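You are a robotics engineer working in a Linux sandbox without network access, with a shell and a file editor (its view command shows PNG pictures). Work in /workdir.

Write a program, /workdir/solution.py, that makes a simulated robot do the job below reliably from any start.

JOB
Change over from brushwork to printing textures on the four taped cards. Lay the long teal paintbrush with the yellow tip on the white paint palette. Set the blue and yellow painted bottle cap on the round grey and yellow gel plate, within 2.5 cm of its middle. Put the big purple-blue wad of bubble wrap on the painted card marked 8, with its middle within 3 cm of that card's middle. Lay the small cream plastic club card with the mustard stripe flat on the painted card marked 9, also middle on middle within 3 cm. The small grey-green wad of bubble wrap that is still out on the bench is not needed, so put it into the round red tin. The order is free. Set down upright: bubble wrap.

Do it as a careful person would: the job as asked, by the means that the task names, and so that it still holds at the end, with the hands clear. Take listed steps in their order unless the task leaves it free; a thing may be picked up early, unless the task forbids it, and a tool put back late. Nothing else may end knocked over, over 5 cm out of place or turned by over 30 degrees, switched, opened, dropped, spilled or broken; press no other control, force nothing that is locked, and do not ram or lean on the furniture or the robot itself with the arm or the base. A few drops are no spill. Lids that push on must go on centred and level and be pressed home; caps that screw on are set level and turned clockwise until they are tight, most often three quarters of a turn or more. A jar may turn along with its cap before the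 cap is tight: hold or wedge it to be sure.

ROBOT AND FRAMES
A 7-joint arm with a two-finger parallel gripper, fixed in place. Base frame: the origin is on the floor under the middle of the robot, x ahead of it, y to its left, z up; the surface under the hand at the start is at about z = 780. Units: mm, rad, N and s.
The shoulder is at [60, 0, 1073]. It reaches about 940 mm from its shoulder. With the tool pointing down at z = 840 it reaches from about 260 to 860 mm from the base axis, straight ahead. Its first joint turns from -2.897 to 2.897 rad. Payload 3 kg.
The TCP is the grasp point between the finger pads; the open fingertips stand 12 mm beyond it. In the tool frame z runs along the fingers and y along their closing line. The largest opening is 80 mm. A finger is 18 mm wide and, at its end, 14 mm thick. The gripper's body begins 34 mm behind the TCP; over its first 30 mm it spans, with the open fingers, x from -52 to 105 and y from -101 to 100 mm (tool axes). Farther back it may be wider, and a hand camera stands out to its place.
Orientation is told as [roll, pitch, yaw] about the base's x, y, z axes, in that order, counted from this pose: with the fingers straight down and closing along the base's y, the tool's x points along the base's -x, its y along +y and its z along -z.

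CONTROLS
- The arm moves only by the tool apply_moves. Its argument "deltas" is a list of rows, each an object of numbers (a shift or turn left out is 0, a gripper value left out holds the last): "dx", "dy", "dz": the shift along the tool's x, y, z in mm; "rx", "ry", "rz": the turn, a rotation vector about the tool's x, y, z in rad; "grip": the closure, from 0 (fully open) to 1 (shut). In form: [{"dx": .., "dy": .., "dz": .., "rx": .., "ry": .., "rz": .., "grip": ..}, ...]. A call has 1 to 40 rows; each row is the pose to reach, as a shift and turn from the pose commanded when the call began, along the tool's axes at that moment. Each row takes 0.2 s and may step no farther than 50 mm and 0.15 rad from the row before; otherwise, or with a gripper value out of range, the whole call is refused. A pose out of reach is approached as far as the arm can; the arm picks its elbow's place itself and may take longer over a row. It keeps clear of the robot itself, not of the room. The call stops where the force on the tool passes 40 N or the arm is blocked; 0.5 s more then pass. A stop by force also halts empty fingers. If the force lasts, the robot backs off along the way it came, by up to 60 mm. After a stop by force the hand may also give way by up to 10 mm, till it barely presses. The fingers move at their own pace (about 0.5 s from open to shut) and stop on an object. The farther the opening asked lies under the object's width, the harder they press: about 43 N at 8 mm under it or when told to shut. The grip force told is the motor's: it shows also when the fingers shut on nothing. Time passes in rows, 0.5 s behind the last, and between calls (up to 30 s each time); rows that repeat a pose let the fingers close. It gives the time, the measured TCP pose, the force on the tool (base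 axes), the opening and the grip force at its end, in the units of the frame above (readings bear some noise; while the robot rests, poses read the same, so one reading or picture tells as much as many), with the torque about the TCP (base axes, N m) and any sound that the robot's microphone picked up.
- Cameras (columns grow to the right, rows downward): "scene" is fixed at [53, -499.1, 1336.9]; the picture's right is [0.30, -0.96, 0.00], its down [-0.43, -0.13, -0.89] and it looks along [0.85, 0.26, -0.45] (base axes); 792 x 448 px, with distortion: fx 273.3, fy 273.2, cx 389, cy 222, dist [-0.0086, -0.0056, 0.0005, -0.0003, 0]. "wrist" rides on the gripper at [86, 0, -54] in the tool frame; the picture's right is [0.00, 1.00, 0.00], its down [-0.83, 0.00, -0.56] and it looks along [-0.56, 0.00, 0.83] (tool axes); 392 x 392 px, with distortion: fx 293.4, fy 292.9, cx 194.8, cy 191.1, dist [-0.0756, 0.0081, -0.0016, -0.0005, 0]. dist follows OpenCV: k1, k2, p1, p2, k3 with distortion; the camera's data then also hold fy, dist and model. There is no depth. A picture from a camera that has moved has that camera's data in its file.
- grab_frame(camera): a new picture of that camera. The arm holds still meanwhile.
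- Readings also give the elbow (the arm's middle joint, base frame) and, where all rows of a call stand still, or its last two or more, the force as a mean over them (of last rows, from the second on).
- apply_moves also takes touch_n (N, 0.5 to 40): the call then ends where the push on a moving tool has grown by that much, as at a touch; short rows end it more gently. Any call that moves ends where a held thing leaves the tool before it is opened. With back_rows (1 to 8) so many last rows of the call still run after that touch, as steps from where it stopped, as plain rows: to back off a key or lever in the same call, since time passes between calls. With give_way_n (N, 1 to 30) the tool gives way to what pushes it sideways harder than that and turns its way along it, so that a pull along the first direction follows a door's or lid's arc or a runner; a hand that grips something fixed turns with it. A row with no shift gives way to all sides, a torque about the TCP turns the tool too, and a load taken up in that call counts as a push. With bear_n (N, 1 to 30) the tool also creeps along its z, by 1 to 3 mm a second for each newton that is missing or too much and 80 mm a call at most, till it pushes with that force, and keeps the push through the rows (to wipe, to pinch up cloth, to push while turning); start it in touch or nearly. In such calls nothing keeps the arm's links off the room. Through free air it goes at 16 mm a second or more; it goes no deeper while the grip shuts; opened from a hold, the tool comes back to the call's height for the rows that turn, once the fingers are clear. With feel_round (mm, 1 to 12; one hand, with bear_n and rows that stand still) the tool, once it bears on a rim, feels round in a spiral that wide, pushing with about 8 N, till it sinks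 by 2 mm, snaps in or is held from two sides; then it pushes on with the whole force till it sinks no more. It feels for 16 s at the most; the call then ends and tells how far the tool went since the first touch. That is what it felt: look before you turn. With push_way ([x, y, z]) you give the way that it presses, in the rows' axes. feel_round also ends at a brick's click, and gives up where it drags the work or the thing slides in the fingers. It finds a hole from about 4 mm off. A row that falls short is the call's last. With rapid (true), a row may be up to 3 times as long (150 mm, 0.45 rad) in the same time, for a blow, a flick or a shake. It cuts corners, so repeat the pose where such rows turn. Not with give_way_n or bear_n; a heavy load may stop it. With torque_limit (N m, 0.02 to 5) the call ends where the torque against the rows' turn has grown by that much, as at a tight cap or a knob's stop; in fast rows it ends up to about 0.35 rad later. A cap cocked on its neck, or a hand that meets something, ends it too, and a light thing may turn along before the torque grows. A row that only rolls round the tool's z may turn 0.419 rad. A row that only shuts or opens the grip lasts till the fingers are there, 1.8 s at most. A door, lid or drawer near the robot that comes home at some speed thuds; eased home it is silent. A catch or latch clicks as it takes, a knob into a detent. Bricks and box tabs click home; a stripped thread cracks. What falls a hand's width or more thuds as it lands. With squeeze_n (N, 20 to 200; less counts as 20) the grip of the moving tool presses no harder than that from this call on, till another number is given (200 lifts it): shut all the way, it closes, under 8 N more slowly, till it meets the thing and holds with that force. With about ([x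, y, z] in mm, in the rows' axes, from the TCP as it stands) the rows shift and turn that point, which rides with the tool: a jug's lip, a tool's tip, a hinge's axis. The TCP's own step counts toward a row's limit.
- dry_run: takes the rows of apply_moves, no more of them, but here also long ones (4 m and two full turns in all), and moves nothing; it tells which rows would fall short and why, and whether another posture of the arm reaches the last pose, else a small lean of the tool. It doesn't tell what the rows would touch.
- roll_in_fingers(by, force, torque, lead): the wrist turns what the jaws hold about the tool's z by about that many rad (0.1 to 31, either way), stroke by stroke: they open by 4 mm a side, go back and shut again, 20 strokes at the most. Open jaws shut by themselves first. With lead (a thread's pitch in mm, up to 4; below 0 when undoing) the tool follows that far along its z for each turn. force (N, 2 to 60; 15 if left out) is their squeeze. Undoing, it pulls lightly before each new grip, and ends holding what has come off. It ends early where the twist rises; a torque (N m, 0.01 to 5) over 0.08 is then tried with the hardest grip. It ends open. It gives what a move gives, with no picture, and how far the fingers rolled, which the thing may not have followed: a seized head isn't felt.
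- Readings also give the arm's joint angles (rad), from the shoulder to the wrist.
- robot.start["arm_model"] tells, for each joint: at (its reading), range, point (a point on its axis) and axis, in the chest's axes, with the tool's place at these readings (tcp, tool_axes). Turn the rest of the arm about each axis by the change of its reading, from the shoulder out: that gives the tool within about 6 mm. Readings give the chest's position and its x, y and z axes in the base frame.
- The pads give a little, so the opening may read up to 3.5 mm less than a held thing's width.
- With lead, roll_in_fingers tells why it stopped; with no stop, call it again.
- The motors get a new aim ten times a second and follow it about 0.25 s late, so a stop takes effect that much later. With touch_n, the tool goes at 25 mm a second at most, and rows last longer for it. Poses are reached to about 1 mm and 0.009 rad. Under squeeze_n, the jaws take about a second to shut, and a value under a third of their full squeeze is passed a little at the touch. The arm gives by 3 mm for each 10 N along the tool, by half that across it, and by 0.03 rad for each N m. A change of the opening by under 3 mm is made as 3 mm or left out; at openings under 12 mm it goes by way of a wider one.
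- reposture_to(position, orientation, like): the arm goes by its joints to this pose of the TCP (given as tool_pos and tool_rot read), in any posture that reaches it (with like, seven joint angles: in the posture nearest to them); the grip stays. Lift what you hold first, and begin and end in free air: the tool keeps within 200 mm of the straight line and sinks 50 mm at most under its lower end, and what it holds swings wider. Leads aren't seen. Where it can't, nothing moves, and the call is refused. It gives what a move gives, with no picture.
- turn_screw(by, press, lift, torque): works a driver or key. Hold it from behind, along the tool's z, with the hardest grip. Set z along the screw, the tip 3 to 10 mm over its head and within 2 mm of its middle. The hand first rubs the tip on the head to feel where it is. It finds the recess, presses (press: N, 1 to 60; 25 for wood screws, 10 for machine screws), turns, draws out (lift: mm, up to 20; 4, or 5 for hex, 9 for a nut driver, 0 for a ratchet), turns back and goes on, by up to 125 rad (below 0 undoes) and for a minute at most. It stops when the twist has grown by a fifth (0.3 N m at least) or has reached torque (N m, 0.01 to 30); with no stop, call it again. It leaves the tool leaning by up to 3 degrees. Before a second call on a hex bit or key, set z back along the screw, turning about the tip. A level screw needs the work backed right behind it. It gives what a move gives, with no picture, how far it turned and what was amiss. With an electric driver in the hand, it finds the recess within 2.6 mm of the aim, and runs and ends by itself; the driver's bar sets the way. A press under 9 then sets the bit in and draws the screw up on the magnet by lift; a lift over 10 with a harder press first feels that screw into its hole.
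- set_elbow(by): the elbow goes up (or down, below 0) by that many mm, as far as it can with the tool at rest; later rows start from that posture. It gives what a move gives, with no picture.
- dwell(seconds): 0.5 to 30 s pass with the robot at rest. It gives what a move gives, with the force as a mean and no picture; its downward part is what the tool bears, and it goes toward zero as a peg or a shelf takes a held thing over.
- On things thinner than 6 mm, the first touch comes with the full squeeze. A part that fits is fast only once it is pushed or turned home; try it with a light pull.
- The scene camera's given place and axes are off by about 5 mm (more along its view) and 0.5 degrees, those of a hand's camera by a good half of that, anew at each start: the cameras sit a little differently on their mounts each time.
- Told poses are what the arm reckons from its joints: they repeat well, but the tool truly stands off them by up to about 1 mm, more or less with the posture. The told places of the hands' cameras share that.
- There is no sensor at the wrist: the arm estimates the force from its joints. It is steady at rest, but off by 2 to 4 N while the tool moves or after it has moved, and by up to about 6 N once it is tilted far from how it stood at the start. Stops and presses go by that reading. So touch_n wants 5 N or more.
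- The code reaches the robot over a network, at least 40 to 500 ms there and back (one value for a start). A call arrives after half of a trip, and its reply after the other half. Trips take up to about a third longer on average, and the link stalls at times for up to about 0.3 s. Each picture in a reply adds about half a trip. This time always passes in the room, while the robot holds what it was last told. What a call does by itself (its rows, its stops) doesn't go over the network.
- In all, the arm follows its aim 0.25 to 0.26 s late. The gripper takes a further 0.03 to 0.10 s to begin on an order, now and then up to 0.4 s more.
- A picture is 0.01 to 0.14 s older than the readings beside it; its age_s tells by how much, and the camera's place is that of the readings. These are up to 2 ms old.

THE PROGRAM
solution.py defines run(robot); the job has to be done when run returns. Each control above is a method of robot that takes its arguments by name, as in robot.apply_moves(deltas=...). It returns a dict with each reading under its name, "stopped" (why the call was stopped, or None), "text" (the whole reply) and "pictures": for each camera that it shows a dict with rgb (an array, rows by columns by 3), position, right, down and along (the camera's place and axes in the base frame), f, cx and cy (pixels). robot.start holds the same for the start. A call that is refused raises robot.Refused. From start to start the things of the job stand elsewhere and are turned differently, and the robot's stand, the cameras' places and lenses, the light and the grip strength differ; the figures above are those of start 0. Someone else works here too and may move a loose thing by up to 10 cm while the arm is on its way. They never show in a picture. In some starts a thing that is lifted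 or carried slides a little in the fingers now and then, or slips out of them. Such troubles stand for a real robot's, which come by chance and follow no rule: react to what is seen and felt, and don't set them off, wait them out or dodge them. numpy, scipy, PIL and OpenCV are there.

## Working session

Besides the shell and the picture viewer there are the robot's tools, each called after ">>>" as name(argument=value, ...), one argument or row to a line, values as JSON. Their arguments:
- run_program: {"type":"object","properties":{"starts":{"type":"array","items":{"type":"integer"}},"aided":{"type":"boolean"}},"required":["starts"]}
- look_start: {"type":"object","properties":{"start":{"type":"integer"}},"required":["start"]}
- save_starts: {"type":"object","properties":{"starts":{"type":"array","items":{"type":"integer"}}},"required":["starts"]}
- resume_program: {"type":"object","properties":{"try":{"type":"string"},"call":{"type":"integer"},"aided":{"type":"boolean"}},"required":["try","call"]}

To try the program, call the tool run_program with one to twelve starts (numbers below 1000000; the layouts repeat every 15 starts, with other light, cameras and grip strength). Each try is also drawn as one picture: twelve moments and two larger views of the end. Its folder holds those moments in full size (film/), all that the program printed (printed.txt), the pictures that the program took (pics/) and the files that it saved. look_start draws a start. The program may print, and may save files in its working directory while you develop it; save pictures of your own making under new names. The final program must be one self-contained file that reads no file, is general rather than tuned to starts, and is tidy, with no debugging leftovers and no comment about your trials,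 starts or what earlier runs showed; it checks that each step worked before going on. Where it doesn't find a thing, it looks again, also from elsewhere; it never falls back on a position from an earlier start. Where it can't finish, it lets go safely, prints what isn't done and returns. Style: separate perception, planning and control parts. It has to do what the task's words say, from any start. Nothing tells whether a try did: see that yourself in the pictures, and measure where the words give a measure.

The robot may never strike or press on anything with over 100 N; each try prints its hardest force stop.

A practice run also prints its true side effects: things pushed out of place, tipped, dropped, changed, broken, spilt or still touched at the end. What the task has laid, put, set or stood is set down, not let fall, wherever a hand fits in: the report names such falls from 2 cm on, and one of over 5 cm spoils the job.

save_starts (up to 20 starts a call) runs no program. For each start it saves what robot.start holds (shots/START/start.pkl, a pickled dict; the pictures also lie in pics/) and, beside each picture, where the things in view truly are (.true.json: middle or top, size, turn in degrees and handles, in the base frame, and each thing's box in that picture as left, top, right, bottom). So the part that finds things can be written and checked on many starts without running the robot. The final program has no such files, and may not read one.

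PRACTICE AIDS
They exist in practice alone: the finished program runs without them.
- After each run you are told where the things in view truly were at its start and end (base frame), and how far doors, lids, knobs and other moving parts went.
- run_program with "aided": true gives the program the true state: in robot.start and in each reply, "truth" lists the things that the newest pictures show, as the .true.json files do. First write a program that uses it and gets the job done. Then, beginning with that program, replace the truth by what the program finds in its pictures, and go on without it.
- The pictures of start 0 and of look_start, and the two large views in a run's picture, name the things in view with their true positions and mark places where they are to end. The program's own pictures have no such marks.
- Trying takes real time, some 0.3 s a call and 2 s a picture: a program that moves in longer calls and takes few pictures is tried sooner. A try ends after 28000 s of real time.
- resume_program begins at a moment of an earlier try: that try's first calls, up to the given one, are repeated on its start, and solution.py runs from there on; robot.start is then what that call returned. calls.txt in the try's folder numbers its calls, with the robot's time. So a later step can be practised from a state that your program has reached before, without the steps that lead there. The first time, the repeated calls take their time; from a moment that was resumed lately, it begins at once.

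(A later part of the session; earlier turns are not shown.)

View /workdir/view/a.png

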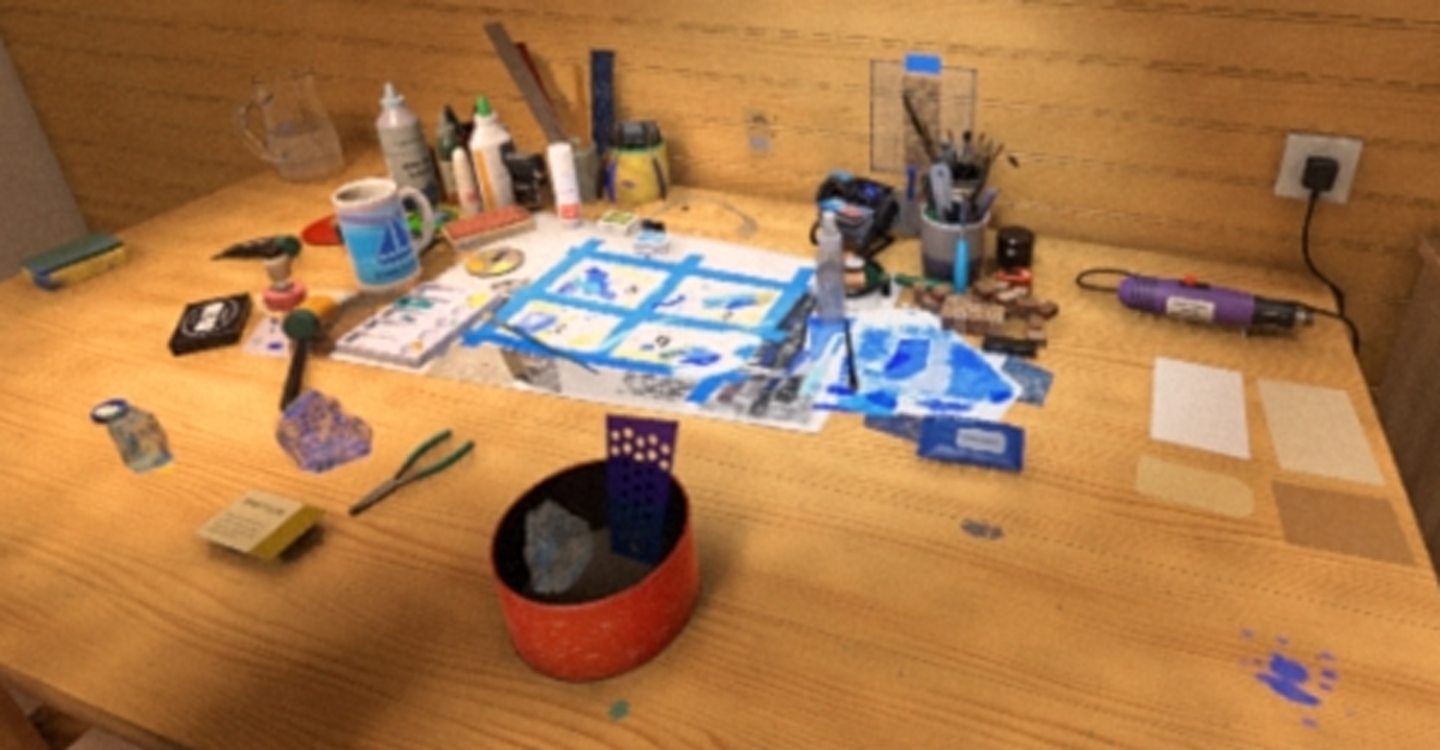

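View /workdir/view/b.png

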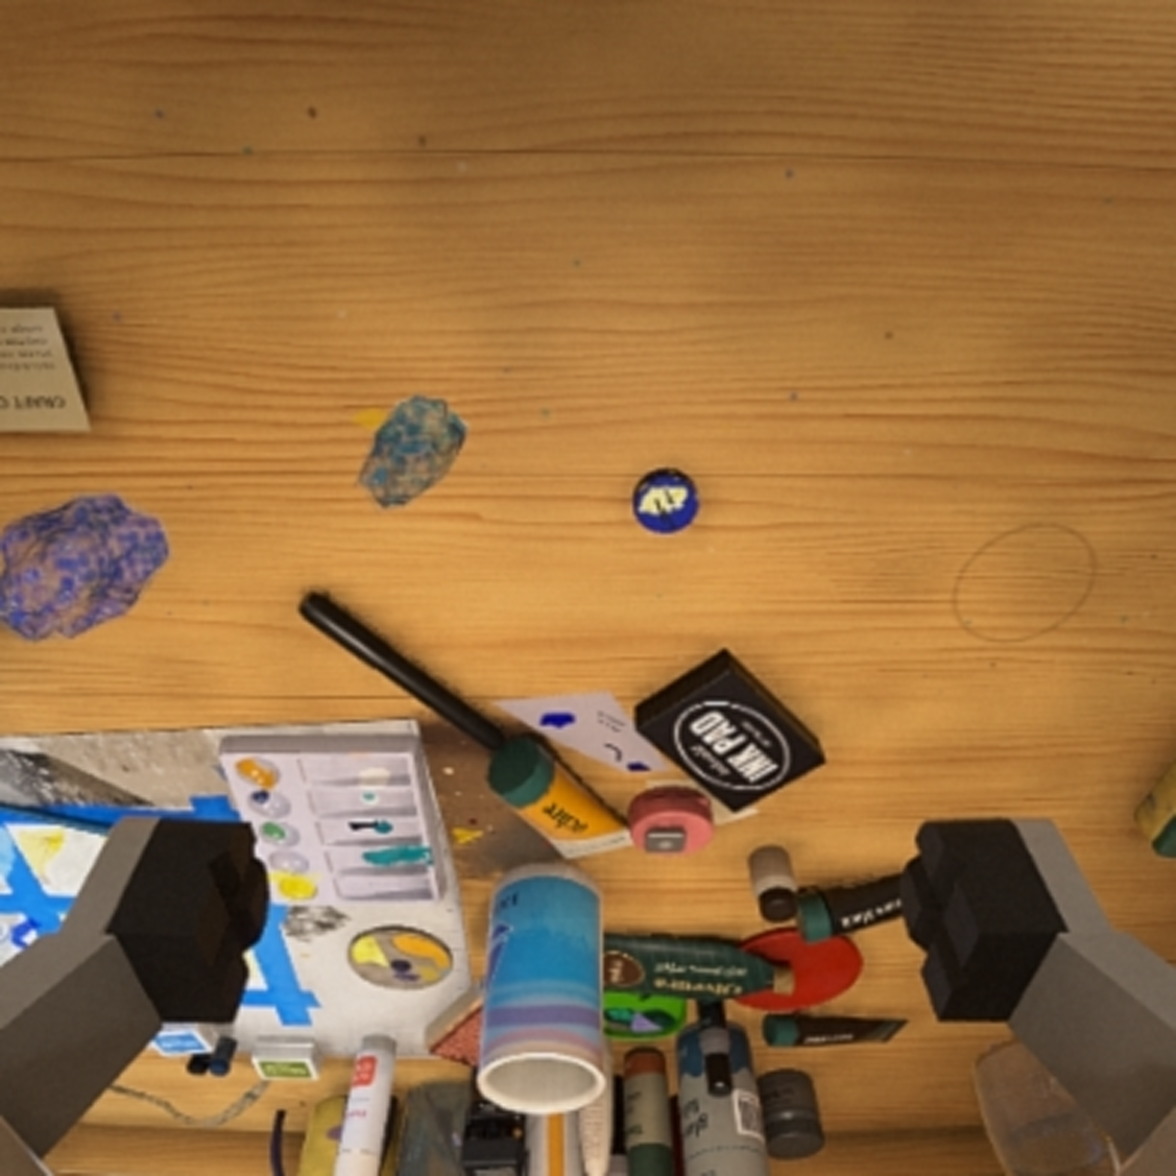

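```bash
cd /workdir; cat > dev/tab.py <<'E'
import pickle, json, numpy as np
T={}
for s in range(15):
    d=pickle.load(open(f'shots/{s}/start.pkl','rb'))
    th={}
    for c in ('scene','wrist'):
        for t in json.load(open(f'shots/{s}/pics/000_{c}.true.json'))['things']:
            th[t['name']]=t
    T[s]=th
    print(s,d['tool_pos'],d['tool_rot'],d['chest position'],d['pictures']['scene']['position'],d['pictures']['scene']['along'],d['pictures']['scene']['f'],d['pictures']['wrist']['f'],d['pictures']['scene']['rgb'].shape,d['pictures']['wrist']['rgb'].shape)
names=[]
for s in T:
    for n in T[s]:
        if n not in names: names.append(n)
for n in names:
    print(n)
    for s in T:
        t=T[s].get(n)
        if t: print('  ',s,t.get('centre',t.get('top')),t.get('size'),t.get('yaw'),t.get('tilt'),t.get('foot_top_z'))
E
python3 dev/tab.py
```

```text
0 [336.6, 392.2, 1084.6] [0.0, -0.002, 0.0] [0.0, -0.0, 1073.1] [  53.  -499.1 1336.9] [ 0.8527  0.2646 -0.4505] 273.3 293.4 (448, 792, 3) (392, 392, 3)
1 [426.3, 131.2, 1137.7] [0.0, 0.0, -0.004] [-0.1, -0.2, 1072.9] [  53.2  499.5 1336.3] [ 0.812  -0.1479 -0.5646] 285.7 293.4 (448, 792, 3) (392, 392, 3)
2 [413.2, -8.7, 1097.9] [0.0, 0.002, -0.002] [-0.0, -0.0, 1073.0] [  50.5  647.4 1336.1] [ 0.1329 -0.7381 -0.6615] 273.3 293.4 (448, 792, 3) (392, 392, 3)
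3 [348.6, 187.9, 1173.1] [0.0, 0.0, -0.004] [0.1, 0.2, 1073.2] [  50.9  647.5 1496. ] [ 0.2518 -0.6934 -0.6751] 376.0 293.4 (448, 792, 3) (392, 392, 3)
4 [416.8, -129.7, 1165.0] [0.0, 0.0, 0.0] [0.0, 0.2, 1072.9] [  51.6  498.  1496. ] [ 0.4478 -0.5494 -0.7054] 335.0 293.4 (448, 792, 3) (392, 392, 3)
5 [497.9, 255.7, 1143.4] [0.0, 0.0, 0.0] [0.1, 0.1, 1073.0] [ 402.2 -498.6 1496.1] [ 0.6205  0.4052 -0.6714] 295.5 293.4 (448, 792, 3) (392, 392, 3)
6 [214.0, 408.5, 1136.1] [0.0, 0.0, 0.0] [-0.0, -0.1, 1072.8] [ 219.8 -497.2 1496.3] [-0.0499  0.7807 -0.6229] 372.5 293.4 (448, 792, 3) (392, 392, 3)
7 [414.6, 230.3, 1081.8] [0.0, 0.002, 0.0] [-0.1, -0.1, 1073.0] [ 402.   648.6 1335.9] [ 0.5615 -0.3993 -0.7248] 273.3 293.4 (448, 792, 3) (392, 392, 3)
8 [355.8, 282.4, 1149.0] [0.0, 0.0, 0.0] [-0.0, -0.1, 1073.1] [ 222.1  648.4 1336.1] [ 0.5913 -0.4709 -0.6547] 308.9 293.4 (448, 792, 3) (392, 392, 3)
9 [361.2, -128.4, 1113.4] [0.0, 0.0, 0.002] [0.1, 0.0, 1073.0] [ 400.7  646.8 1336.9] [ 0.1793 -0.8811 -0.4375] 375.8 293.4 (448, 792, 3) (392, 392, 3)
10 [399.8, 32.8, 1121.6] [0.0, 0.0, 0.0] [0.1, 0.2, 1072.9] [ 221.7  647.2 1496.9] [ 0.4736 -0.7663 -0.4341] 311.3 293.4 (448, 792, 3) (392, 392, 3)
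11 [440.7, 271.7, 1089.2] [0.0, 0.0, -0.002] [-0.1, 0.0, 1072.9] [  52.4 -498.9 1496.1] [ 0.67    0.3238 -0.668 ] 305.2 293.4 (448, 792, 3) (392, 392, 3)
12 [398.3, 101.6, 1097.3] [0.0, -0.002, 0.0] [-0.1, -0.1, 1073.0] [ 401.2  648.1 1495.7] [ 0.3287 -0.547  -0.7699] 311.3 293.4 (448, 792, 3) (392, 392, 3)
13 [489.4, 269.6, 1140.0] [0.0, 0.0, 0.0] [0.2, 0.1, 1072.9] [  52.5  499.  1336.1] [ 0.6994 -0.278  -0.6585] 308.2 293.4 (448, 792, 3) (392, 392, 3)
14 [409.1, 260.4, 1119.1] [0.002, 0.002, -0.002] [0.0, -0.0, 1073.0] [  51.6  497.9 1336.2] [ 0.4608 -0.6161 -0.6388] 315.2 293.4 (448, 792, 3) (392, 392, 3)
round paintbrush
   0 [682.0, 92.0, 787.0] [200.0, 8.0, 8.0] 75.0 1 [780.0, 793.0]
   1 [632.0, 92.0, 787.0] [200.0, 8.0, 8.0] 75.0 1 [780.0, 793.0]
   2 [632.0, 242.0, 787.0] [200.0, 8.0, 8.0] 75.0 1 [780.0, 793.0]
   3 [732.0, 142.0, 787.0] [200.0, 8.0, 8.0] 75.0 1 [780.0, 793.0]
   4 [682.0, 192.0, 787.0] [200.0, 8.0, 8.0] 75.0 1 [780.0, 793.0]
   5 [682.0, 92.0, 787.0] [200.0, 8.0, 8.0] 75.0 1 [780.0, 793.0]
   6 [632.0, 242.0, 787.0] [200.0, 8.0, 8.0] 75.0 1 [780.0, 793.0]
   7 [632.0, 242.0, 787.0] [200.0, 8.0, 8.0] 75.0 1 [780.0, 793.0]
   8 [682.0, 192.0, 787.0] [200.0, 8.0, 8.0] 75.0 1 [780.0, 793.0]
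   9 [732.0, 42.0, 787.0] [200.0, 8.0, 8.0] 75.0 1 [780.0, 793.0]
   10 [732.0, 42.0, 787.0] [200.0, 8.0, 8.0] 75.0 1 [780.0, 793.0]
   11 [682.0, 192.0, 787.0] [200.0, 8.0, 8.0] 75.0 1 [780.0, 793.0]
   12 [682.0, 92.0, 787.0] [200.0, 8.0, 8.0] 75.0 1 [780.0, 793.0]
   13 [632.0, 92.0, 787.0] [200.0, 8.0, 8.0] 75.0 1 [780.0, 793.0]
   14 [682.0, 192.0, 787.0] [200.0, 8.0, 8.0] 75.0 1 [780.0, 793.0]
paint palette
   0 [675.0, 247.0, 788.0] [114.0, 144.0, 12.0] -89.0 0 [782.0, 794.0]
   1 [625.0, 246.0, 788.0] [114.0, 144.0, 12.0] -89.0 0 [782.0, 794.0]
   2 [625.0, 397.0, 788.0] [114.0, 144.0, 12.0] -89.0 0 [782.0, 794.0]
   3 [725.0, 297.0, 788.0] [114.0, 144.0, 12.0] -89.0 0 [782.0, 794.0]
   4 [675.0, 346.0, 788.0] [114.0, 144.0, 12.0] -89.0 0 [782.0, 794.0]
   5 [675.0, 247.0, 788.0] [114.0, 144.0, 12.0] -89.0 0 [782.0, 794.0]
   6 [625.0, 396.0, 788.0] [114.0, 144.0, 12.0] -89.0 0 [782.0, 794.0]
   7 [625.0, 396.0, 788.0] [114.0, 144.0, 12.0] -89.0 0 [782.0, 794.0]
   8 [675.0, 346.0, 788.0] [114.0, 144.0, 12.0] -89.0 0 [782.0, 794.0]
   9 [725.0, 196.0, 788.0] [114.0, 144.0, 12.0] -89.0 0 [782.0, 794.0]
   10 [725.0, 196.0, 788.0] [114.0, 144.0, 12.0] -89.0 0 [782.0, 794.0]
   11 [675.0, 346.0, 788.0] [114.0, 144.0, 12.0] -89.0 0 [782.0, 794.0]
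   12 [675.0, 247.0, 788.0] [114.0, 144.0, 12.0] -89.0 0 [782.0, 794.0]
   13 [625.0, 247.0, 788.0] [114.0, 144.0, 12.0] -89.0 0 [782.0, 794.0]
   14 [675.0, 346.0, 788.0] [114.0, 144.0, 12.0] -89.0 0 [782.0, 794.0]
large painted bottle cap
   0 [449.0, 432.0, 784.0] [31.0, 31.0, 9.0] -19.0 0 [780.0, 789.0]
   1 [242.0, 239.0, 784.0] [31.0, 31.0, 9.0] 38.0 0 [780.0, 789.0]
   2 [258.0, 220.0, 784.0] [31.0, 31.0, 9.0] -160.0 0 [780.0, 789.0]
   3 [429.0, 357.0, 784.0] [31.0, 31.0, 9.0] 125.0 0 [780.0, 789.0]
   4 [315.0, 234.0, 784.0] [31.0, 31.0, 9.0] -174.0 0 [780.0, 789.0]
   5 [388.0, 75.0, 784.0] [31.0, 31.0, 9.0] -82.0 0 [780.0, 789.0]
   6 [309.0, 536.0, 784.0] [31.0, 31.0, 9.0] 149.0 0 [780.0, 789.0]
   7 [364.0, 501.0, 784.0] [31.0, 31.0, 9.0] -18.0 0 [780.0, 789.0]
   8 [361.0, 383.0, 784.0] [31.0, 31.0, 9.0] -153.0 0 [780.0, 789.0]
   9 [377.0, 206.0, 784.0] [31.0, 31.0, 9.0] 141.0 0 [780.0, 789.0]
   10 [332.0, 199.0, 784.0] [31.0, 31.0, 9.0] -145.0 0 [780.0, 789.0]
   11 [378.0, 128.0, 784.0] [31.0, 31.0, 9.0] 141.0 0 [780.0, 789.0]
   12 [327.0, 222.0, 784.0] [31.0, 31.0, 9.0] 148.0 0 [780.0, 789.0]
   13 [358.0, 426.0, 784.0] [31.0, 31.0, 9.0] -177.0 0 [780.0, 789.0]
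   14 [409.0, 168.0, 784.0] [31.0, 31.0, 9.0] 94.0 0 [780.0, 789.0]
round gel plate
   0 [824.0, 265.0, 784.0] [76.0, 76.0, 5.0] -90.0 0 [782.0, 787.0]
   1 [774.0, 265.0, 784.0] [76.0, 76.0, 5.0] -90.0 0 [782.0, 787.0]
   2 [774.0, 415.0, 784.0] [76.0, 76.0, 5.0] -90.0 0 [782.0, 787.0]
   3 [874.0, 315.0, 784.0] [76.0, 76.0, 5.0] -90.0 0 [782.0, 787.0]
   4 [824.0, 365.0, 784.0] [76.0, 76.0, 5.0] -90.0 0 [782.0, 787.0]
   5 [824.0, 265.0, 784.0] [76.0, 76.0, 5.0] -90.0 0 [782.0, 787.0]
   6 [774.0, 415.0, 784.0] [76.0, 76.0, 5.0] -90.0 0 [782.0, 787.0]
   7 [774.0, 415.0, 784.0] [76.0, 76.0, 5.0] -90.0 0 [782.0, 787.0]
   8 [824.0, 365.0, 784.0] [76.0, 76.0, 5.0] -90.0 0 [782.0, 787.0]
   9 [874.0, 215.0, 784.0] [76.0, 76.0, 5.0] -90.0 0 [782.0, 787.0]
   10 [874.0, 215.0, 784.0] [76.0, 76.0, 5.0] -90.0 0 [782.0, 787.0]
   11 [824.0, 365.0, 784.0] [76.0, 76.0, 5.0] -90.0 0 [782.0, 787.0]
   12 [824.0, 265.0, 784.0] [76.0, 76.0, 5.0] -90.0 0 [782.0, 787.0]
   13 [774.0, 265.0, 784.0] [76.0, 76.0, 5.0] -90.0 0 [782.0, 787.0]
   14 [824.0, 365.0, 784.0] [76.0, 76.0, 5.0] -90.0 0 [782.0, 787.0]
blue bubble wrap wad
   0 [470.0, 161.0, 823.0] [70.0, 66.0, 86.0] -89.0 0 [780.0, 866.0]
   1 [365.0, 288.0, 823.0] [70.0, 66.0, 86.0] 137.0 0 [780.0, 866.0]
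   2 [382.0, 167.0, 823.0] [70.0, 66.0, 86.0] -3.0 0 [780.0, 866.0]
   3 [329.0, 130.0, 823.0] [70.0, 66.0, 86.0] 117.0 0 [780.0, 866.0]
   4 [531.0, 230.0, 823.0] [70.0, 66.0, 86.0] 175.0 0 [780.0, 866.0]
   5 [428.0, 163.0, 823.0] [70.0, 66.0, 86.0] -88.0 0 [780.0, 866.0]
   6 [440.0, 286.0, 823.0] [70.0, 66.0, 86.0] 46.0 0 [780.0, 866.0]
   7 [458.0, 301.0, 823.0] [70.0, 66.0, 86.0] -36.0 0 [780.0, 866.0]
   8 [524.0, 297.0, 823.0] [70.0, 66.0, 86.0] -168.0 0 [780.0, 866.0]
   9 [577.0, 127.0, 823.0] [70.0, 66.0, 86.0] -165.0 0 [780.0, 866.0]
   10 [530.0, -121.0, 823.0] [70.0, 66.0, 86.0] 171.0 0 [780.0, 866.0]
   11 [509.0, 274.0, 823.0] [70.0, 66.0, 86.0] 21.0 0 [780.0, 866.0]
   12 [524.0, 143.0, 823.0] [70.0, 66.0, 86.0] 158.0 0 [780.0, 866.0]
   13 [404.0, -13.0, 823.0] [70.0, 66.0, 86.0] 138.0 0 [780.0, 866.0]
   14 [412.0, 366.0, 823.0] [70.0, 66.0, 86.0] -114.0 0 [780.0, 866.0]
number 8 card
   0 [825.0, 93.0, 782.0] [120.0, 72.0] -90.0 None None
   1 [775.0, 93.0, 782.0] [120.0, 72.0] -90.0 None None
   2 [775.0, 243.0, 782.0] [120.0, 72.0] -90.0 None None
   3 [875.0, 143.0, 782.0] [120.0, 72.0] -90.0 None None
   4 [825.0, 193.0, 782.0] [120.0, 72.0] -90.0 None None
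   5 [825.0, 93.0, 782.0] [120.0, 72.0] -90.0 None None
   6 [775.0, 243.0, 782.0] [120.0, 72.0] -90.0 None None
   7 [775.0, 243.0, 782.0] [120.0, 72.0] -90.0 None None
   8 [825.0, 193.0, 782.0] [120.0, 72.0] -90.0 None None
   9 [875.0, 43.0, 782.0] [120.0, 72.0] -90.0 None None
   10 [875.0, 43.0, 782.0] [120.0, 72.0] -90.0 None None
   11 [825.0, 193.0, 782.0] [120.0, 72.0] -90.0 None None
   12 [825.0, 93.0, 782.0] [120.0, 72.0] -90.0 None None
   13 [775.0, 93.0, 782.0] [120.0, 72.0] -90.0 None None
   14 [825.0, 193.0, 782.0] [120.0, 72.0] -90.0 None None
green bubble wrap wad
   0 [413.0, 322.0, 817.0] [34.0, 40.0, 74.0] 20.0 0 [780.0, 854.0]
   1 [324.0, 482.0, 817.0] [34.0, 40.0, 74.0] -35.0 0 [780.0, 854.0]
   2 [208.0, 596.0, 817.0] [34.0, 40.0, 74.0] -168.0 0 [780.0, 854.0]
   3 [505.0, 506.0, 817.0] [34.0, 40.0, 74.0] 141.0 0 [780.0, 854.0]
   4 [337.0, 448.0, 817.0] [34.0, 40.0, 74.0] 84.0 0 [780.0, 854.0]
   5 [338.0, 375.0, 817.0] [34.0, 40.0, 74.0] -140.0 0 [780.0, 854.0]
   6 [346.0, 424.0, 817.0] [34.0, 40.0, 74.0] 128.0 0 [780.0, 854.0]
   7 [227.0, 312.0, 817.0] [34.0, 40.0, 74.0] -39.0 0 [780.0, 854.0]
   8 [304.0, 283.0, 817.0] [34.0, 40.0, 74.0] -18.0 0 [780.0, 854.0]
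   9 [495.0, 148.0, 817.0] [34.0, 40.0, 74.0] 105.0 0 [780.0, 854.0]
   10 [423.0, 231.0, 817.0] [34.0, 40.0, 74.0] -95.0 0 [780.0, 854.0]
   11 [260.0, 417.0, 817.0] [34.0, 40.0, 74.0] -171.0 0 [780.0, 854.0]
   12 [303.0, 430.0, 817.0] [34.0, 40.0, 74.0] 130.0 0 [780.0, 854.0]
   13 [217.0, 268.0, 817.0] [34.0, 40.0, 74.0] 114.0 0 [780.0, 854.0]
   14 [457.0, 582.0, 817.0] [34.0, 40.0, 74.0] -31.0 0 [780.0, 854.0]
red scrap tin
   0 [416.0, -172.0, 819.0] [141.0, 141.0, 78.0] -18.0 0 [780.0, 858.0]
   1 [387.0, -238.0, 819.0] [141.0, 141.0, 78.0] -121.0 0 [780.0, 858.0]
   2 [341.0, -103.0, 819.0] [141.0, 141.0, 78.0] 178.0 0 [780.0, 858.0]
   3 [386.0, -90.0, 819.0] [141.0, 141.0, 78.0] 83.0 0 [780.0, 858.0]
   4 [327.0, 67.0, 819.0] [141.0, 141.0, 78.0] -144.0 0 [780.0, 858.0]
   5 [485.0, -193.0, 819.0] [141.0, 141.0, 78.0] -166.0 0 [780.0, 858.0]
   6 [403.0, -83.0, 819.0] [141.0, 141.0, 78.0] -54.0 0 [780.0, 858.0]
   7 [298.0, 137.0, 819.0] [141.0, 141.0, 78.0] 94.0 0 [780.0, 858.0]
   8 [422.0, -3.0, 819.0] [141.0, 141.0, 78.0] 58.0 0 [780.0, 858.0]
   9 [405.0, -256.0, 819.0] [141.0, 141.0, 78.0] 7.0 0 [780.0, 858.0]
   10 [362.0, -204.0, 819.0] [141.0, 141.0, 78.0] -132.0 0 [780.0, 858.0]
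   11 [379.0, -170.0, 819.0] [141.0, 141.0, 78.0] -148.0 0 [780.0, 858.0]
   12 [425.0, -84.0, 819.0] [141.0, 141.0, 78.0] -118.0 0 [780.0, 858.0]
   13 [380.0, -201.0, 819.0] [141.0, 141.0, 78.0] -120.0 0 [780.0, 858.0]
   14 [423.0, -24.0, 819.0] [141.0, 141.0, 78.0] -79.0 0 [780.0, 858.0]
plastic club card
   0 [380.0, 137.0, 797.0] [86.0, 54.0, 1.0] -90.0 0 [796.0, 797.0]
   1 [330.0, 137.0, 797.0] [86.0, 54.0, 1.0] -90.0 0 [796.0, 797.0]
   2 [330.0, 287.0, 797.0] [86.0, 54.0, 1.0] -90.0 0 [796.0, 797.0]
   3 [430.0, 187.0, 797.0] [86.0, 54.0, 1.0] -90.0 0 [796.0, 797.0]
   4 [380.0, 237.0, 797.0] [86.0, 54.0, 1.0] -90.0 0 [796.0, 797.0]
   5 [367.0, 139.0, 797.0] [86.0, 54.0, 1.0] -83.0 0 [796.0, 797.0]
   6 [330.0, 287.0, 797.0] [86.0, 54.0, 1.0] -90.0 0 [796.0, 797.0]
   7 [330.0, 287.0, 797.0] [86.0, 54.0, 1.0] -90.0 0 [796.0, 797.0]
   8 [380.0, 237.0, 797.0] [86.0, 54.0, 1.0] -90.0 0 [796.0, 797.0]
   9 [430.0, 87.0, 797.0] [86.0, 54.0, 1.0] -90.0 0 [796.0, 797.0]
   10 [430.0, 87.0, 797.0] [86.0, 54.0, 1.0] -90.0 0 [796.0, 797.0]
   11 [380.0, 237.0, 797.0] [86.0, 54.0, 1.0] -90.0 0 [796.0, 797.0]
   12 [380.0, 137.0, 797.0] [86.0, 54.0, 1.0] -90.0 0 [796.0, 797.0]
   13 [330.0, 137.0, 797.0] [86.0, 54.0, 1.0] -90.0 0 [796.0, 797.0]
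   14 [380.0, 237.0, 797.0] [86.0, 54.0, 1.0] -90.0 0 [796.0, 797.0]
number 9 card
   0 [728.0, -62.0, 782.0] [120.0, 72.0] -90.0 None None
   1 [678.0, -62.0, 782.0] [120.0, 72.0] -90.0 None None
   2 [678.0, 88.0, 782.0] [120.0, 72.0] -90.0 None None
   3 [778.0, -12.0, 782.0] [120.0, 72.0] -90.0 None None
   4 [728.0, 38.0, 782.0] [120.0, 72.0] -90.0 None None
   5 [728.0, -62.0, 782.0] [120.0, 72.0] -90.0 None None
   6 [678.0, 88.0, 782.0] [120.0, 72.0] -90.0 None None
   7 [678.0, 88.0, 782.0] [120.0, 72.0] -90.0 None None
   8 [728.0, 38.0, 782.0] [120.0, 72.0] -90.0 None None
   9 [778.0, -112.0, 782.0] [120.0, 72.0] -90.0 None None
   10 [778.0, -112.0, 782.0] [120.0, 72.0] -90.0 None None
   11 [728.0, 38.0, 782.0] [120.0, 72.0] -90.0 None None
   12 [728.0, -62.0, 782.0] [120.0, 72.0] -90.0 None None
   13 [678.0, -62.0, 782.0] [120.0, 72.0] -90.0 None None
   14 [728.0, 38.0, 782.0] [120.0, 72.0] -90.0 None None
black marker
   0 [553.0, 302.0, 788.0] [135.0, 15.0, 15.0] -137.0 0 [779.0, 796.0]
   1 [503.0, 302.0, 788.0] [135.0, 15.0, 15.0] -137.0 0 [779.0, 796.0]
   5 [553.0, 302.0, 788.0] [135.0, 15.0, 15.0] -137.0 0 [779.0, 796.0]
   7 [503.0, 452.0, 788.0] [135.0, 15.0, 15.0] -137.0 0 [779.0, 796.0]
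   8 [553.0, 402.0, 788.0] [135.0, 15.0, 15.0] -137.0 0 [779.0, 796.0]
   10 [603.0, 252.0, 788.0] [135.0, 15.0, 15.0] -137.0 0 [779.0, 796.0]
   11 [553.0, 402.0, 788.0] [135.0, 15.0, 15.0] -137.0 0 [779.0, 796.0]
   12 [553.0, 302.0, 788.0] [135.0, 15.0, 15.0] -137.0 0 [779.0, 796.0]
   13 [503.0, 302.0, 788.0] [135.0, 15.0, 15.0] -137.0 0 [779.0, 796.0]
   14 [553.0, 402.0, 788.0] [135.0, 15.0, 15.0] -137.0 0 [779.0, 796.0]
black ink pad lid
   0 [593.0, 476.0, 794.0] [92.0, 64.0, 11.0] -138.0 0 [789.0, 800.0]
ochre paint tube cap
   0 [613.0, 360.0, 799.0] [36.0, 36.0, 16.0] 118.0 81 [778.0, 820.0]
   1 [563.0, 360.0, 799.0] [36.0, 36.0, 16.0] 118.0 81 [778.0, 820.0]
   5 [613.0, 360.0, 799.0] [36.0, 36.0, 16.0] 118.0 81 [778.0, 820.0]
   11 [613.0, 460.0, 799.0] [36.0, 36.0, 16.0] 118.0 81 [778.0, 820.0]
   13 [563.0, 360.0, 799.0] [36.0, 36.0, 16.0] 118.0 81 [778.0, 820.0]
   14 [613.0, 460.0, 799.0] [36.0, 36.0, 16.0] 118.0 81 [778.0, 820.0]
white paper scrap
   0 [604.0, 404.0, 780.0] None None None None
   5 [604.0, 404.0, 780.0] None None None None
   11 [604.0, 504.0, 780.0] None None None None
   13 [554.0, 404.0, 780.0] None None None None
black ink pad
   0 [593.0, 476.0, 787.0] [92.0, 64.0, 14.0] -138.0 0 [780.0, 794.0]
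punch button
   0 [662.0, 443.0, 808.0] None None None None
   13 [612.0, 443.0, 808.0] None None None None
pliers handle
   1 [437.0, 82.0, 784.0] None None None None
   2 [436.0, 237.0, 784.0] None None None None
   3 [537.0, 132.0, 784.0] None None None None
   5 [493.0, 86.0, 784.0] None None None None
   7 [437.0, 232.0, 784.0] None None None None
   8 [487.0, 182.0, 784.0] None None None None
   9 [537.0, 32.0, 784.0] None None None None
   10 [537.0, 32.0, 784.0] None None None None
   11 [487.0, 182.0, 784.0] None None None None
   12 [487.0, 82.0, 784.0] None None None None
   14 [482.0, 188.0, 784.0] None None None None
teal pliers
   1 [421.0, 67.0, 784.0] [28.0, 9.0, 111.0] -105.0 91 [779.0, 789.0]
   2 [421.0, 220.0, 784.0] [28.0, 9.0, 111.0] -104.0 91 [779.0, 789.0]
   3 [521.0, 117.0, 784.0] [28.0, 9.0, 111.0] -105.0 91 [779.0, 789.0]
   7 [421.0, 217.0, 784.0] [28.0, 9.0, 111.0] -105.0 91 [779.0, 789.0]
   8 [471.0, 167.0, 784.0] [28.0, 9.0, 111.0] -105.0 91 [779.0, 789.0]
   9 [521.0, 17.0, 784.0] [28.0, 9.0, 111.0] -105.0 91 [779.0, 789.0]
   10 [521.0, 17.0, 784.0] [28.0, 9.0, 111.0] -105.0 91 [779.0, 789.0]
   11 [471.0, 167.0, 784.0] [28.0, 9.0, 111.0] -105.0 91 [779.0, 789.0]
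   12 [471.0, 67.0, 784.0] [28.0, 9.0, 111.0] -105.0 91 [779.0, 789.0]
   14 [467.0, 170.0, 784.0] [28.0, 9.0, 111.0] -107.0 91 [779.0, 789.0]
bottom tape strip
   1 [638.0, 13.0, 783.0] [360.0, 39.0, 0.0] -90.0 0 [782.0, 784.0]
   2 [638.0, 163.0, 783.0] [360.0, 39.0, 0.0] -90.0 0 [782.0, 784.0]
   7 [638.0, 163.0, 783.0] [360.0, 39.0, 0.0] -90.0 0 [782.0, 784.0]
   12 [688.0, 13.0, 783.0] [360.0, 39.0, 0.0] -90.0 0 [782.0, 784.0]
purple stencil
   2 [288.0, -115.0, 845.0] [128.0, 68.0, 2.0] -166.0 72 [784.0, 907.0]
   3 [379.0, -36.0, 845.0] [128.0, 68.0, 2.0] 99.0 72 [784.0, 907.0]
   4 [292.0, 25.0, 845.0] [128.0, 68.0, 2.0] -128.0 72 [784.0, 907.0]
   7 [280.0, 188.0, 845.0] [128.0, 68.0, 2.0] 111.0 72 [784.0, 907.0]
   8 [438.0, 49.0, 845.0] [128.0, 68.0, 2.0] 75.0 72 [784.0, 907.0]
   9 [455.0, -236.0, 845.0] [128.0, 68.0, 2.0] 23.0 72 [784.0, 907.0]
   10 [337.0, -252.0, 845.0] [128.0, 68.0, 2.0] -115.0 72 [784.0, 907.0]
   12 [413.0, -137.0, 845.0] [128.0, 68.0, 2.0] -101.0 72 [784.0, 907.0]
   14 [446.0, -73.0, 845.0] [128.0, 68.0, 2.0] -63.0 72 [784.0, 907.0]
grey bubble wrap wad
   2 [344.0, -145.0, 821.0] [56.0, 40.0, 74.0] -177.0 0 [784.0, 858.0]
   4 [355.0, 35.0, 821.0] [56.0, 40.0, 74.0] -139.0 0 [784.0, 858.0]
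   7 [257.0, 129.0, 821.0] [56.0, 40.0, 74.0] 100.0 0 [784.0, 858.0]
   8 [384.0, 15.0, 821.0] [56.0, 40.0, 74.0] 64.0 0 [784.0, 858.0]
   9 [396.0, -215.0, 821.0] [56.0, 40.0, 74.0] 12.0 0 [784.0, 858.0]
   10 [396.0, -229.0, 821.0] [56.0, 40.0, 74.0] -126.0 0 [784.0, 858.0]
   12 [464.0, -100.0, 821.0] [56.0, 40.0, 74.0] -112.0 0 [784.0, 858.0]
   14 [463.0, -12.0, 821.0] [56.0, 40.0, 74.0] -74.0 0 [784.0, 858.0]
water mister pump
   2 [786.0, -59.0, 915.0] None None None None
washi tape roll
   5 [380.0, 150.0, 788.0] [42.0, 42.0, 16.0] -90.0 0 [780.0, 796.0]
   9 [430.0, 100.0, 788.0] [42.0, 42.0, 16.0] -90.0 0 [780.0, 796.0]
ochre paint tube
   5 [657.0, 384.0, 791.0] [54.0, 36.0, 103.0] 118.0 81 [762.0, 820.0]
   11 [657.0, 484.0, 791.0] [54.0, 36.0, 103.0] 118.0 81 [762.0, 820.0]
   13 [607.0, 384.0, 791.0] [54.0, 36.0, 103.0] 118.0 81 [762.0, 820.0]
water mug
   13 [721.0, 368.0, 843.0] [115.0, 75.0, 126.0] -10.0 0 [780.0, 906.0]
```

```bash
cd /workdir; python3 -c "
import cv2, numpy as np
for k in range(3):
    ims=[cv2.imread(f'shots/{s}/pics/000_scene.png') for s in range(k*6,min(15,k*6+6))]
    while len(ims)<6: ims.append(ims[0]*0)
    cv2.imwrite(f'view/s{k}.png',np.vstack([np.hstack(ims[i:i+2]) for i in (0,2,4)]))
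ims=[cv2.imread(f'shots/{s}/pics/000_wrist.png') for s in range(15)]+[np.zeros((392,392,3),np.uint8)]
cv2.imwrite('view/w.png',np.vstack([np.hstack(ims[i:i+4]) for i in (0,4,8,12)]))
"
```

```text
(no output)
```

View /workdir/view/s0.png

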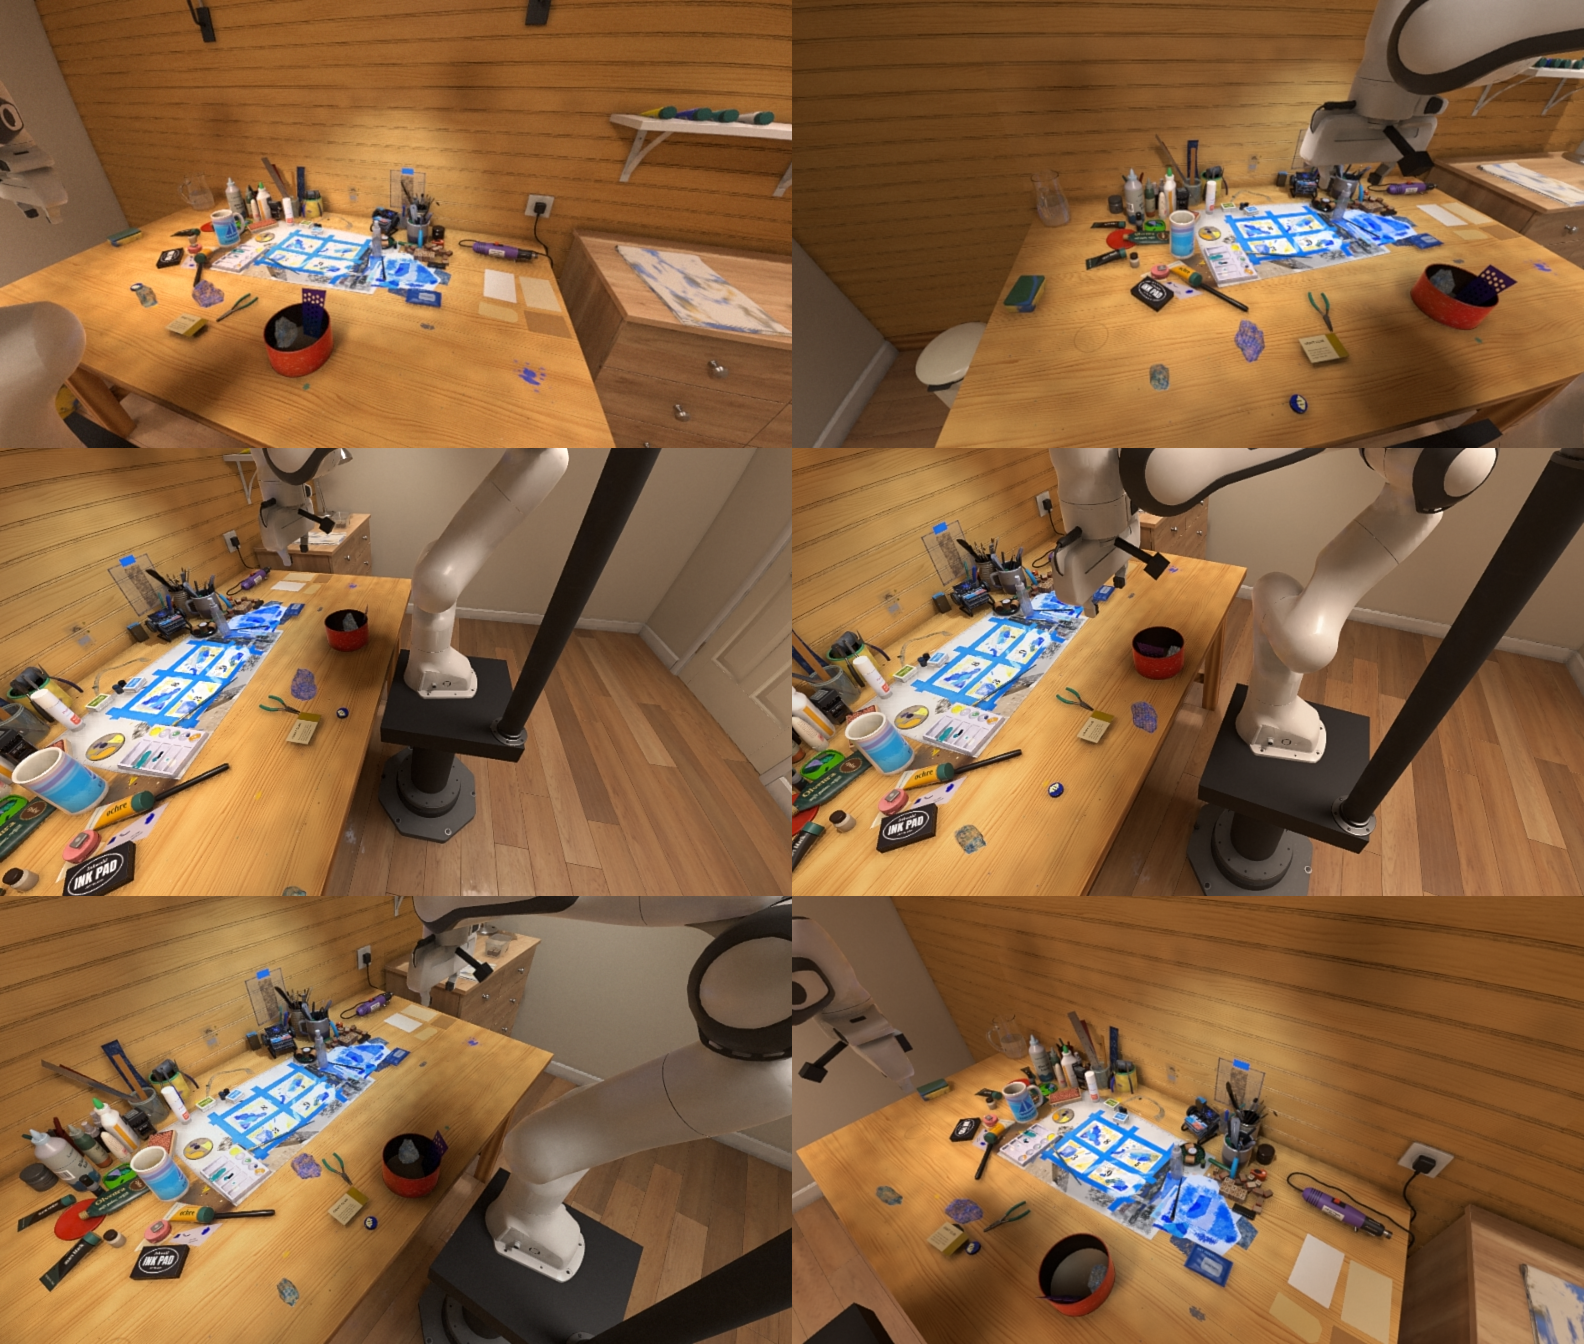

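View /workdir/view/w.png

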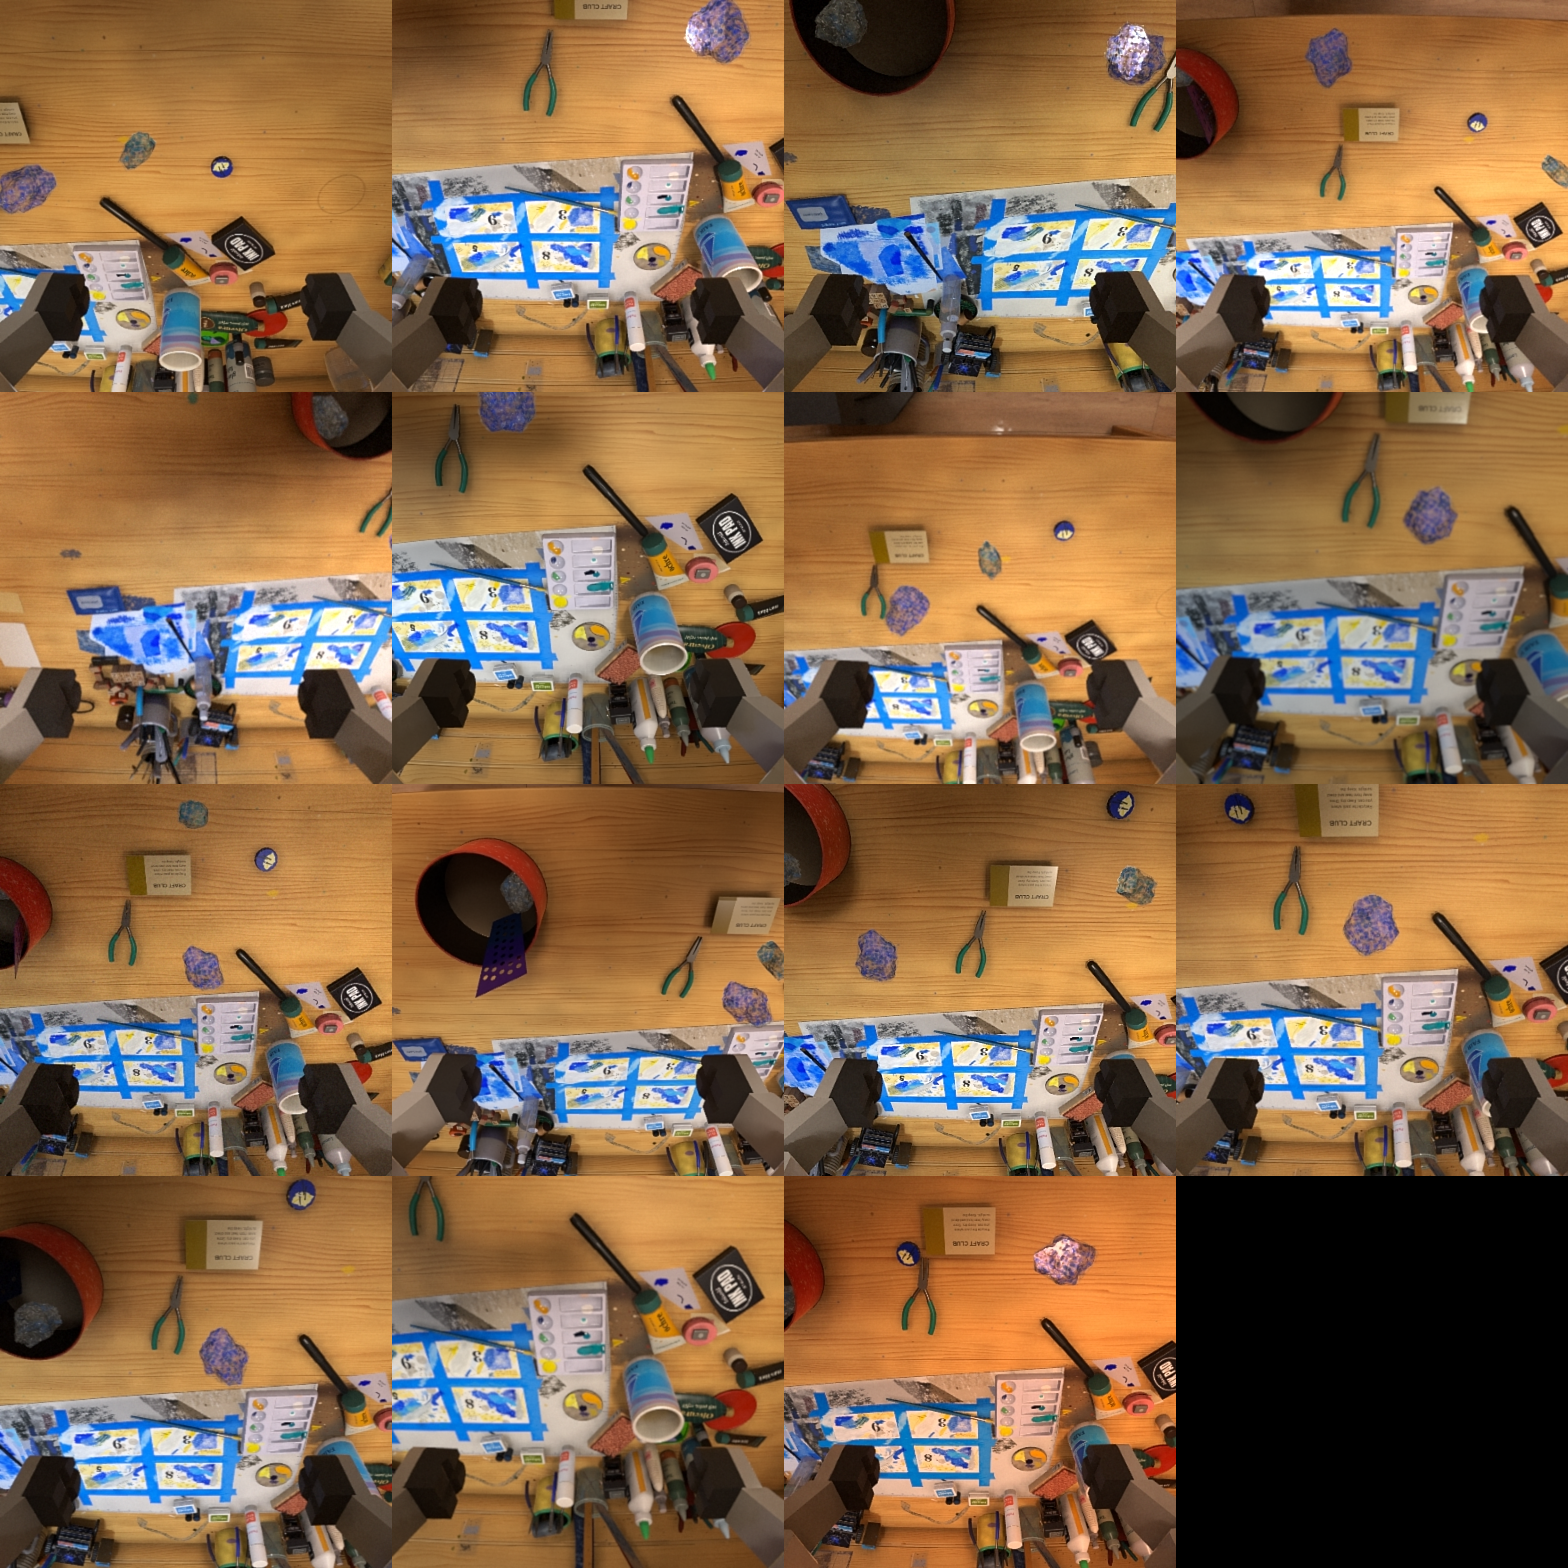

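```bash
cd /workdir; cat > dev/lib0.py <<'E'
import numpy as np, cv2, pickle
from scipy.spatial.transform import Rotation as Rot
R0=np.diag([-1.,1.,-1.])
def Rz(a): return Rot.from_euler('z',a).as_matrix()
def Ry(a): return Rot.from_euler('y',a).as_matrix()
def Rx(a): return Rot.from_euler('x',a).as_matrix()
D=np.radians
CAM=np.array([86.,0,-54])
class Arm:
    def __init__(s,robot):
        s.r=robot; s.last=robot.start; s.truth={}; s.upd(robot.start); s.shots=[]
    def upd(s,o):
        if 'tool_pos' in o: s.last=o
        for t in o.get('truth',[]) or []: s.truth[t['name']]=t
        return o
    @property
    def p(s): return np.array(s.last['tool_pos'],float)
    @property
    def R(s): return Rot.from_euler('xyz',s.last['tool_rot']).as_matrix()@R0
    def go(s,p,R=None,step=45,ang=0.14,grip=None,hold=0,**kw):
        p=np.array(p,float)
        R=s.R if R is None else R
        while True:
            d=s.R.T@(p-s.p); rv=Rot.from_matrix(s.R.T@R).as_rotvec()
            n=max(1,int(np.ceil(max(np.linalg.norm(d)/step,np.linalg.norm(rv)/ang))))
            rows=[]
            for i in range(1,min(n,40-hold)+1):
                a=d*i/n;b=rv*i/n
                row=dict(dx=a[0],dy=a[1],dz=a[2],rx=b[0],ry=b[1],rz=b[2])
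                if grip is not None: row['grip']=grip
                rows.append({k:float(v) for k,v in row.items()})
            rows+= [rows[-1]]*hold
            o=s.upd(s.r.apply_moves(deltas=rows,**kw))
            if o['stopped'] or n<=40-hold: return o
    def grip(s,w,n=1,**kw):
        return s.upd(s.r.apply_moves(deltas=[{'grip':float(1-w/80)}]*n,**kw))
    def snap(s,cam='wrist',tag=''):
        o=s.upd(s.r.grab_frame(camera=cam)); pic=o['pictures'][cam]
        s.shots.append(dict(pic=pic,tag=tag,cam=cam,p=s.p,R=s.R,w=s.last['width'],truth=dict(s.truth)))
        return pic
    def show(s,tag=''):
        o=s.last
        print(tag,o['tool_pos'],o['tool_rot'],'F',o['wrist_force'],'w',o['width'],o['finger_force'],'q',o['joint angles'],o['stopped'])
    def pos(s,n):
        t=s.truth[n]; return np.array(t.get('centre',t.get('top')))
    def cam_at(s,c,R): return s.go(np.array(c)-R@CAM,R)
    def save(s,name): pickle.dump(s.shots,open(name,'wb'))
DOWNCAM=Ry(D(34.2))@R0
E
cat > dev/e1.py <<'E'
import os
def run(robot):
    a=Arm(robot); print(os.getcwd())
    c8=a.pos('number 8 card'); c9=a.pos('number 9 card'); card=a.pos('plastic club card'); gel=a.pos('round gel plate'); pal=a.pos('paint palette'); tin=a.pos('red scrap tin')
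    o=a.cam_at([400,200,1250],DOWNCAM); print(o['text'],o.keys(),o['pictures'].keys()); a.snap()
    print(a.shots[-1]['pic']['along'])
    a.cam_at([400,-100,1250],DOWNCAM); a.show(); a.snap()
    a.cam_at([tin[0],tin[1],1100],DOWNCAM); a.show(); a.snap()
    m=(c8+c9)/2
    a.cam_at([m[0]-160,m[1],1050],R0); a.show(); a.snap()
    a.cam_at([c9[0]-100,c9[1],940],R0); a.show(); a.snap()
    a.cam_at([c8[0]-110,c8[1],940],R0); a.show(); a.snap()
    a.cam_at([c8[0]-110,c9[1],960],R0); a.show(); a.snap()
    a.cam_at([c9[0]-100,c8[1],940],R0); a.show(); a.snap()
    a.cam_at([pal[0]-100,pal[1],1020],R0); a.show(); a.snap()
    a.cam_at([gel[0]-160,gel[1],1020],R0); a.show(); a.snap()
    a.cam_at([card[0]-100,card[1]-100,1020],Rz(D(45))@R0); a.show(); a.snap()
    a.go([card[0],card[1]-100,900],Rz(D(90))@R0); a.show(); a.snap()
    a.go([300,-300,1100],R0); a.show(); a.snap('scene')
    a.go([300,-300,1100],Rz(D(130))@R0); a.show(); a.snap('scene')
    a.go([300,-300,1100],Rz(D(-50))@R0); a.show(); a.snap('scene')
    o=robot.dry_run(deltas=[{'dx':-700.}]); print(o)
    a.save('e1.pkl')
E
cat dev/lib0.py dev/e1.py > solution.py
```

```text
(no output)
```

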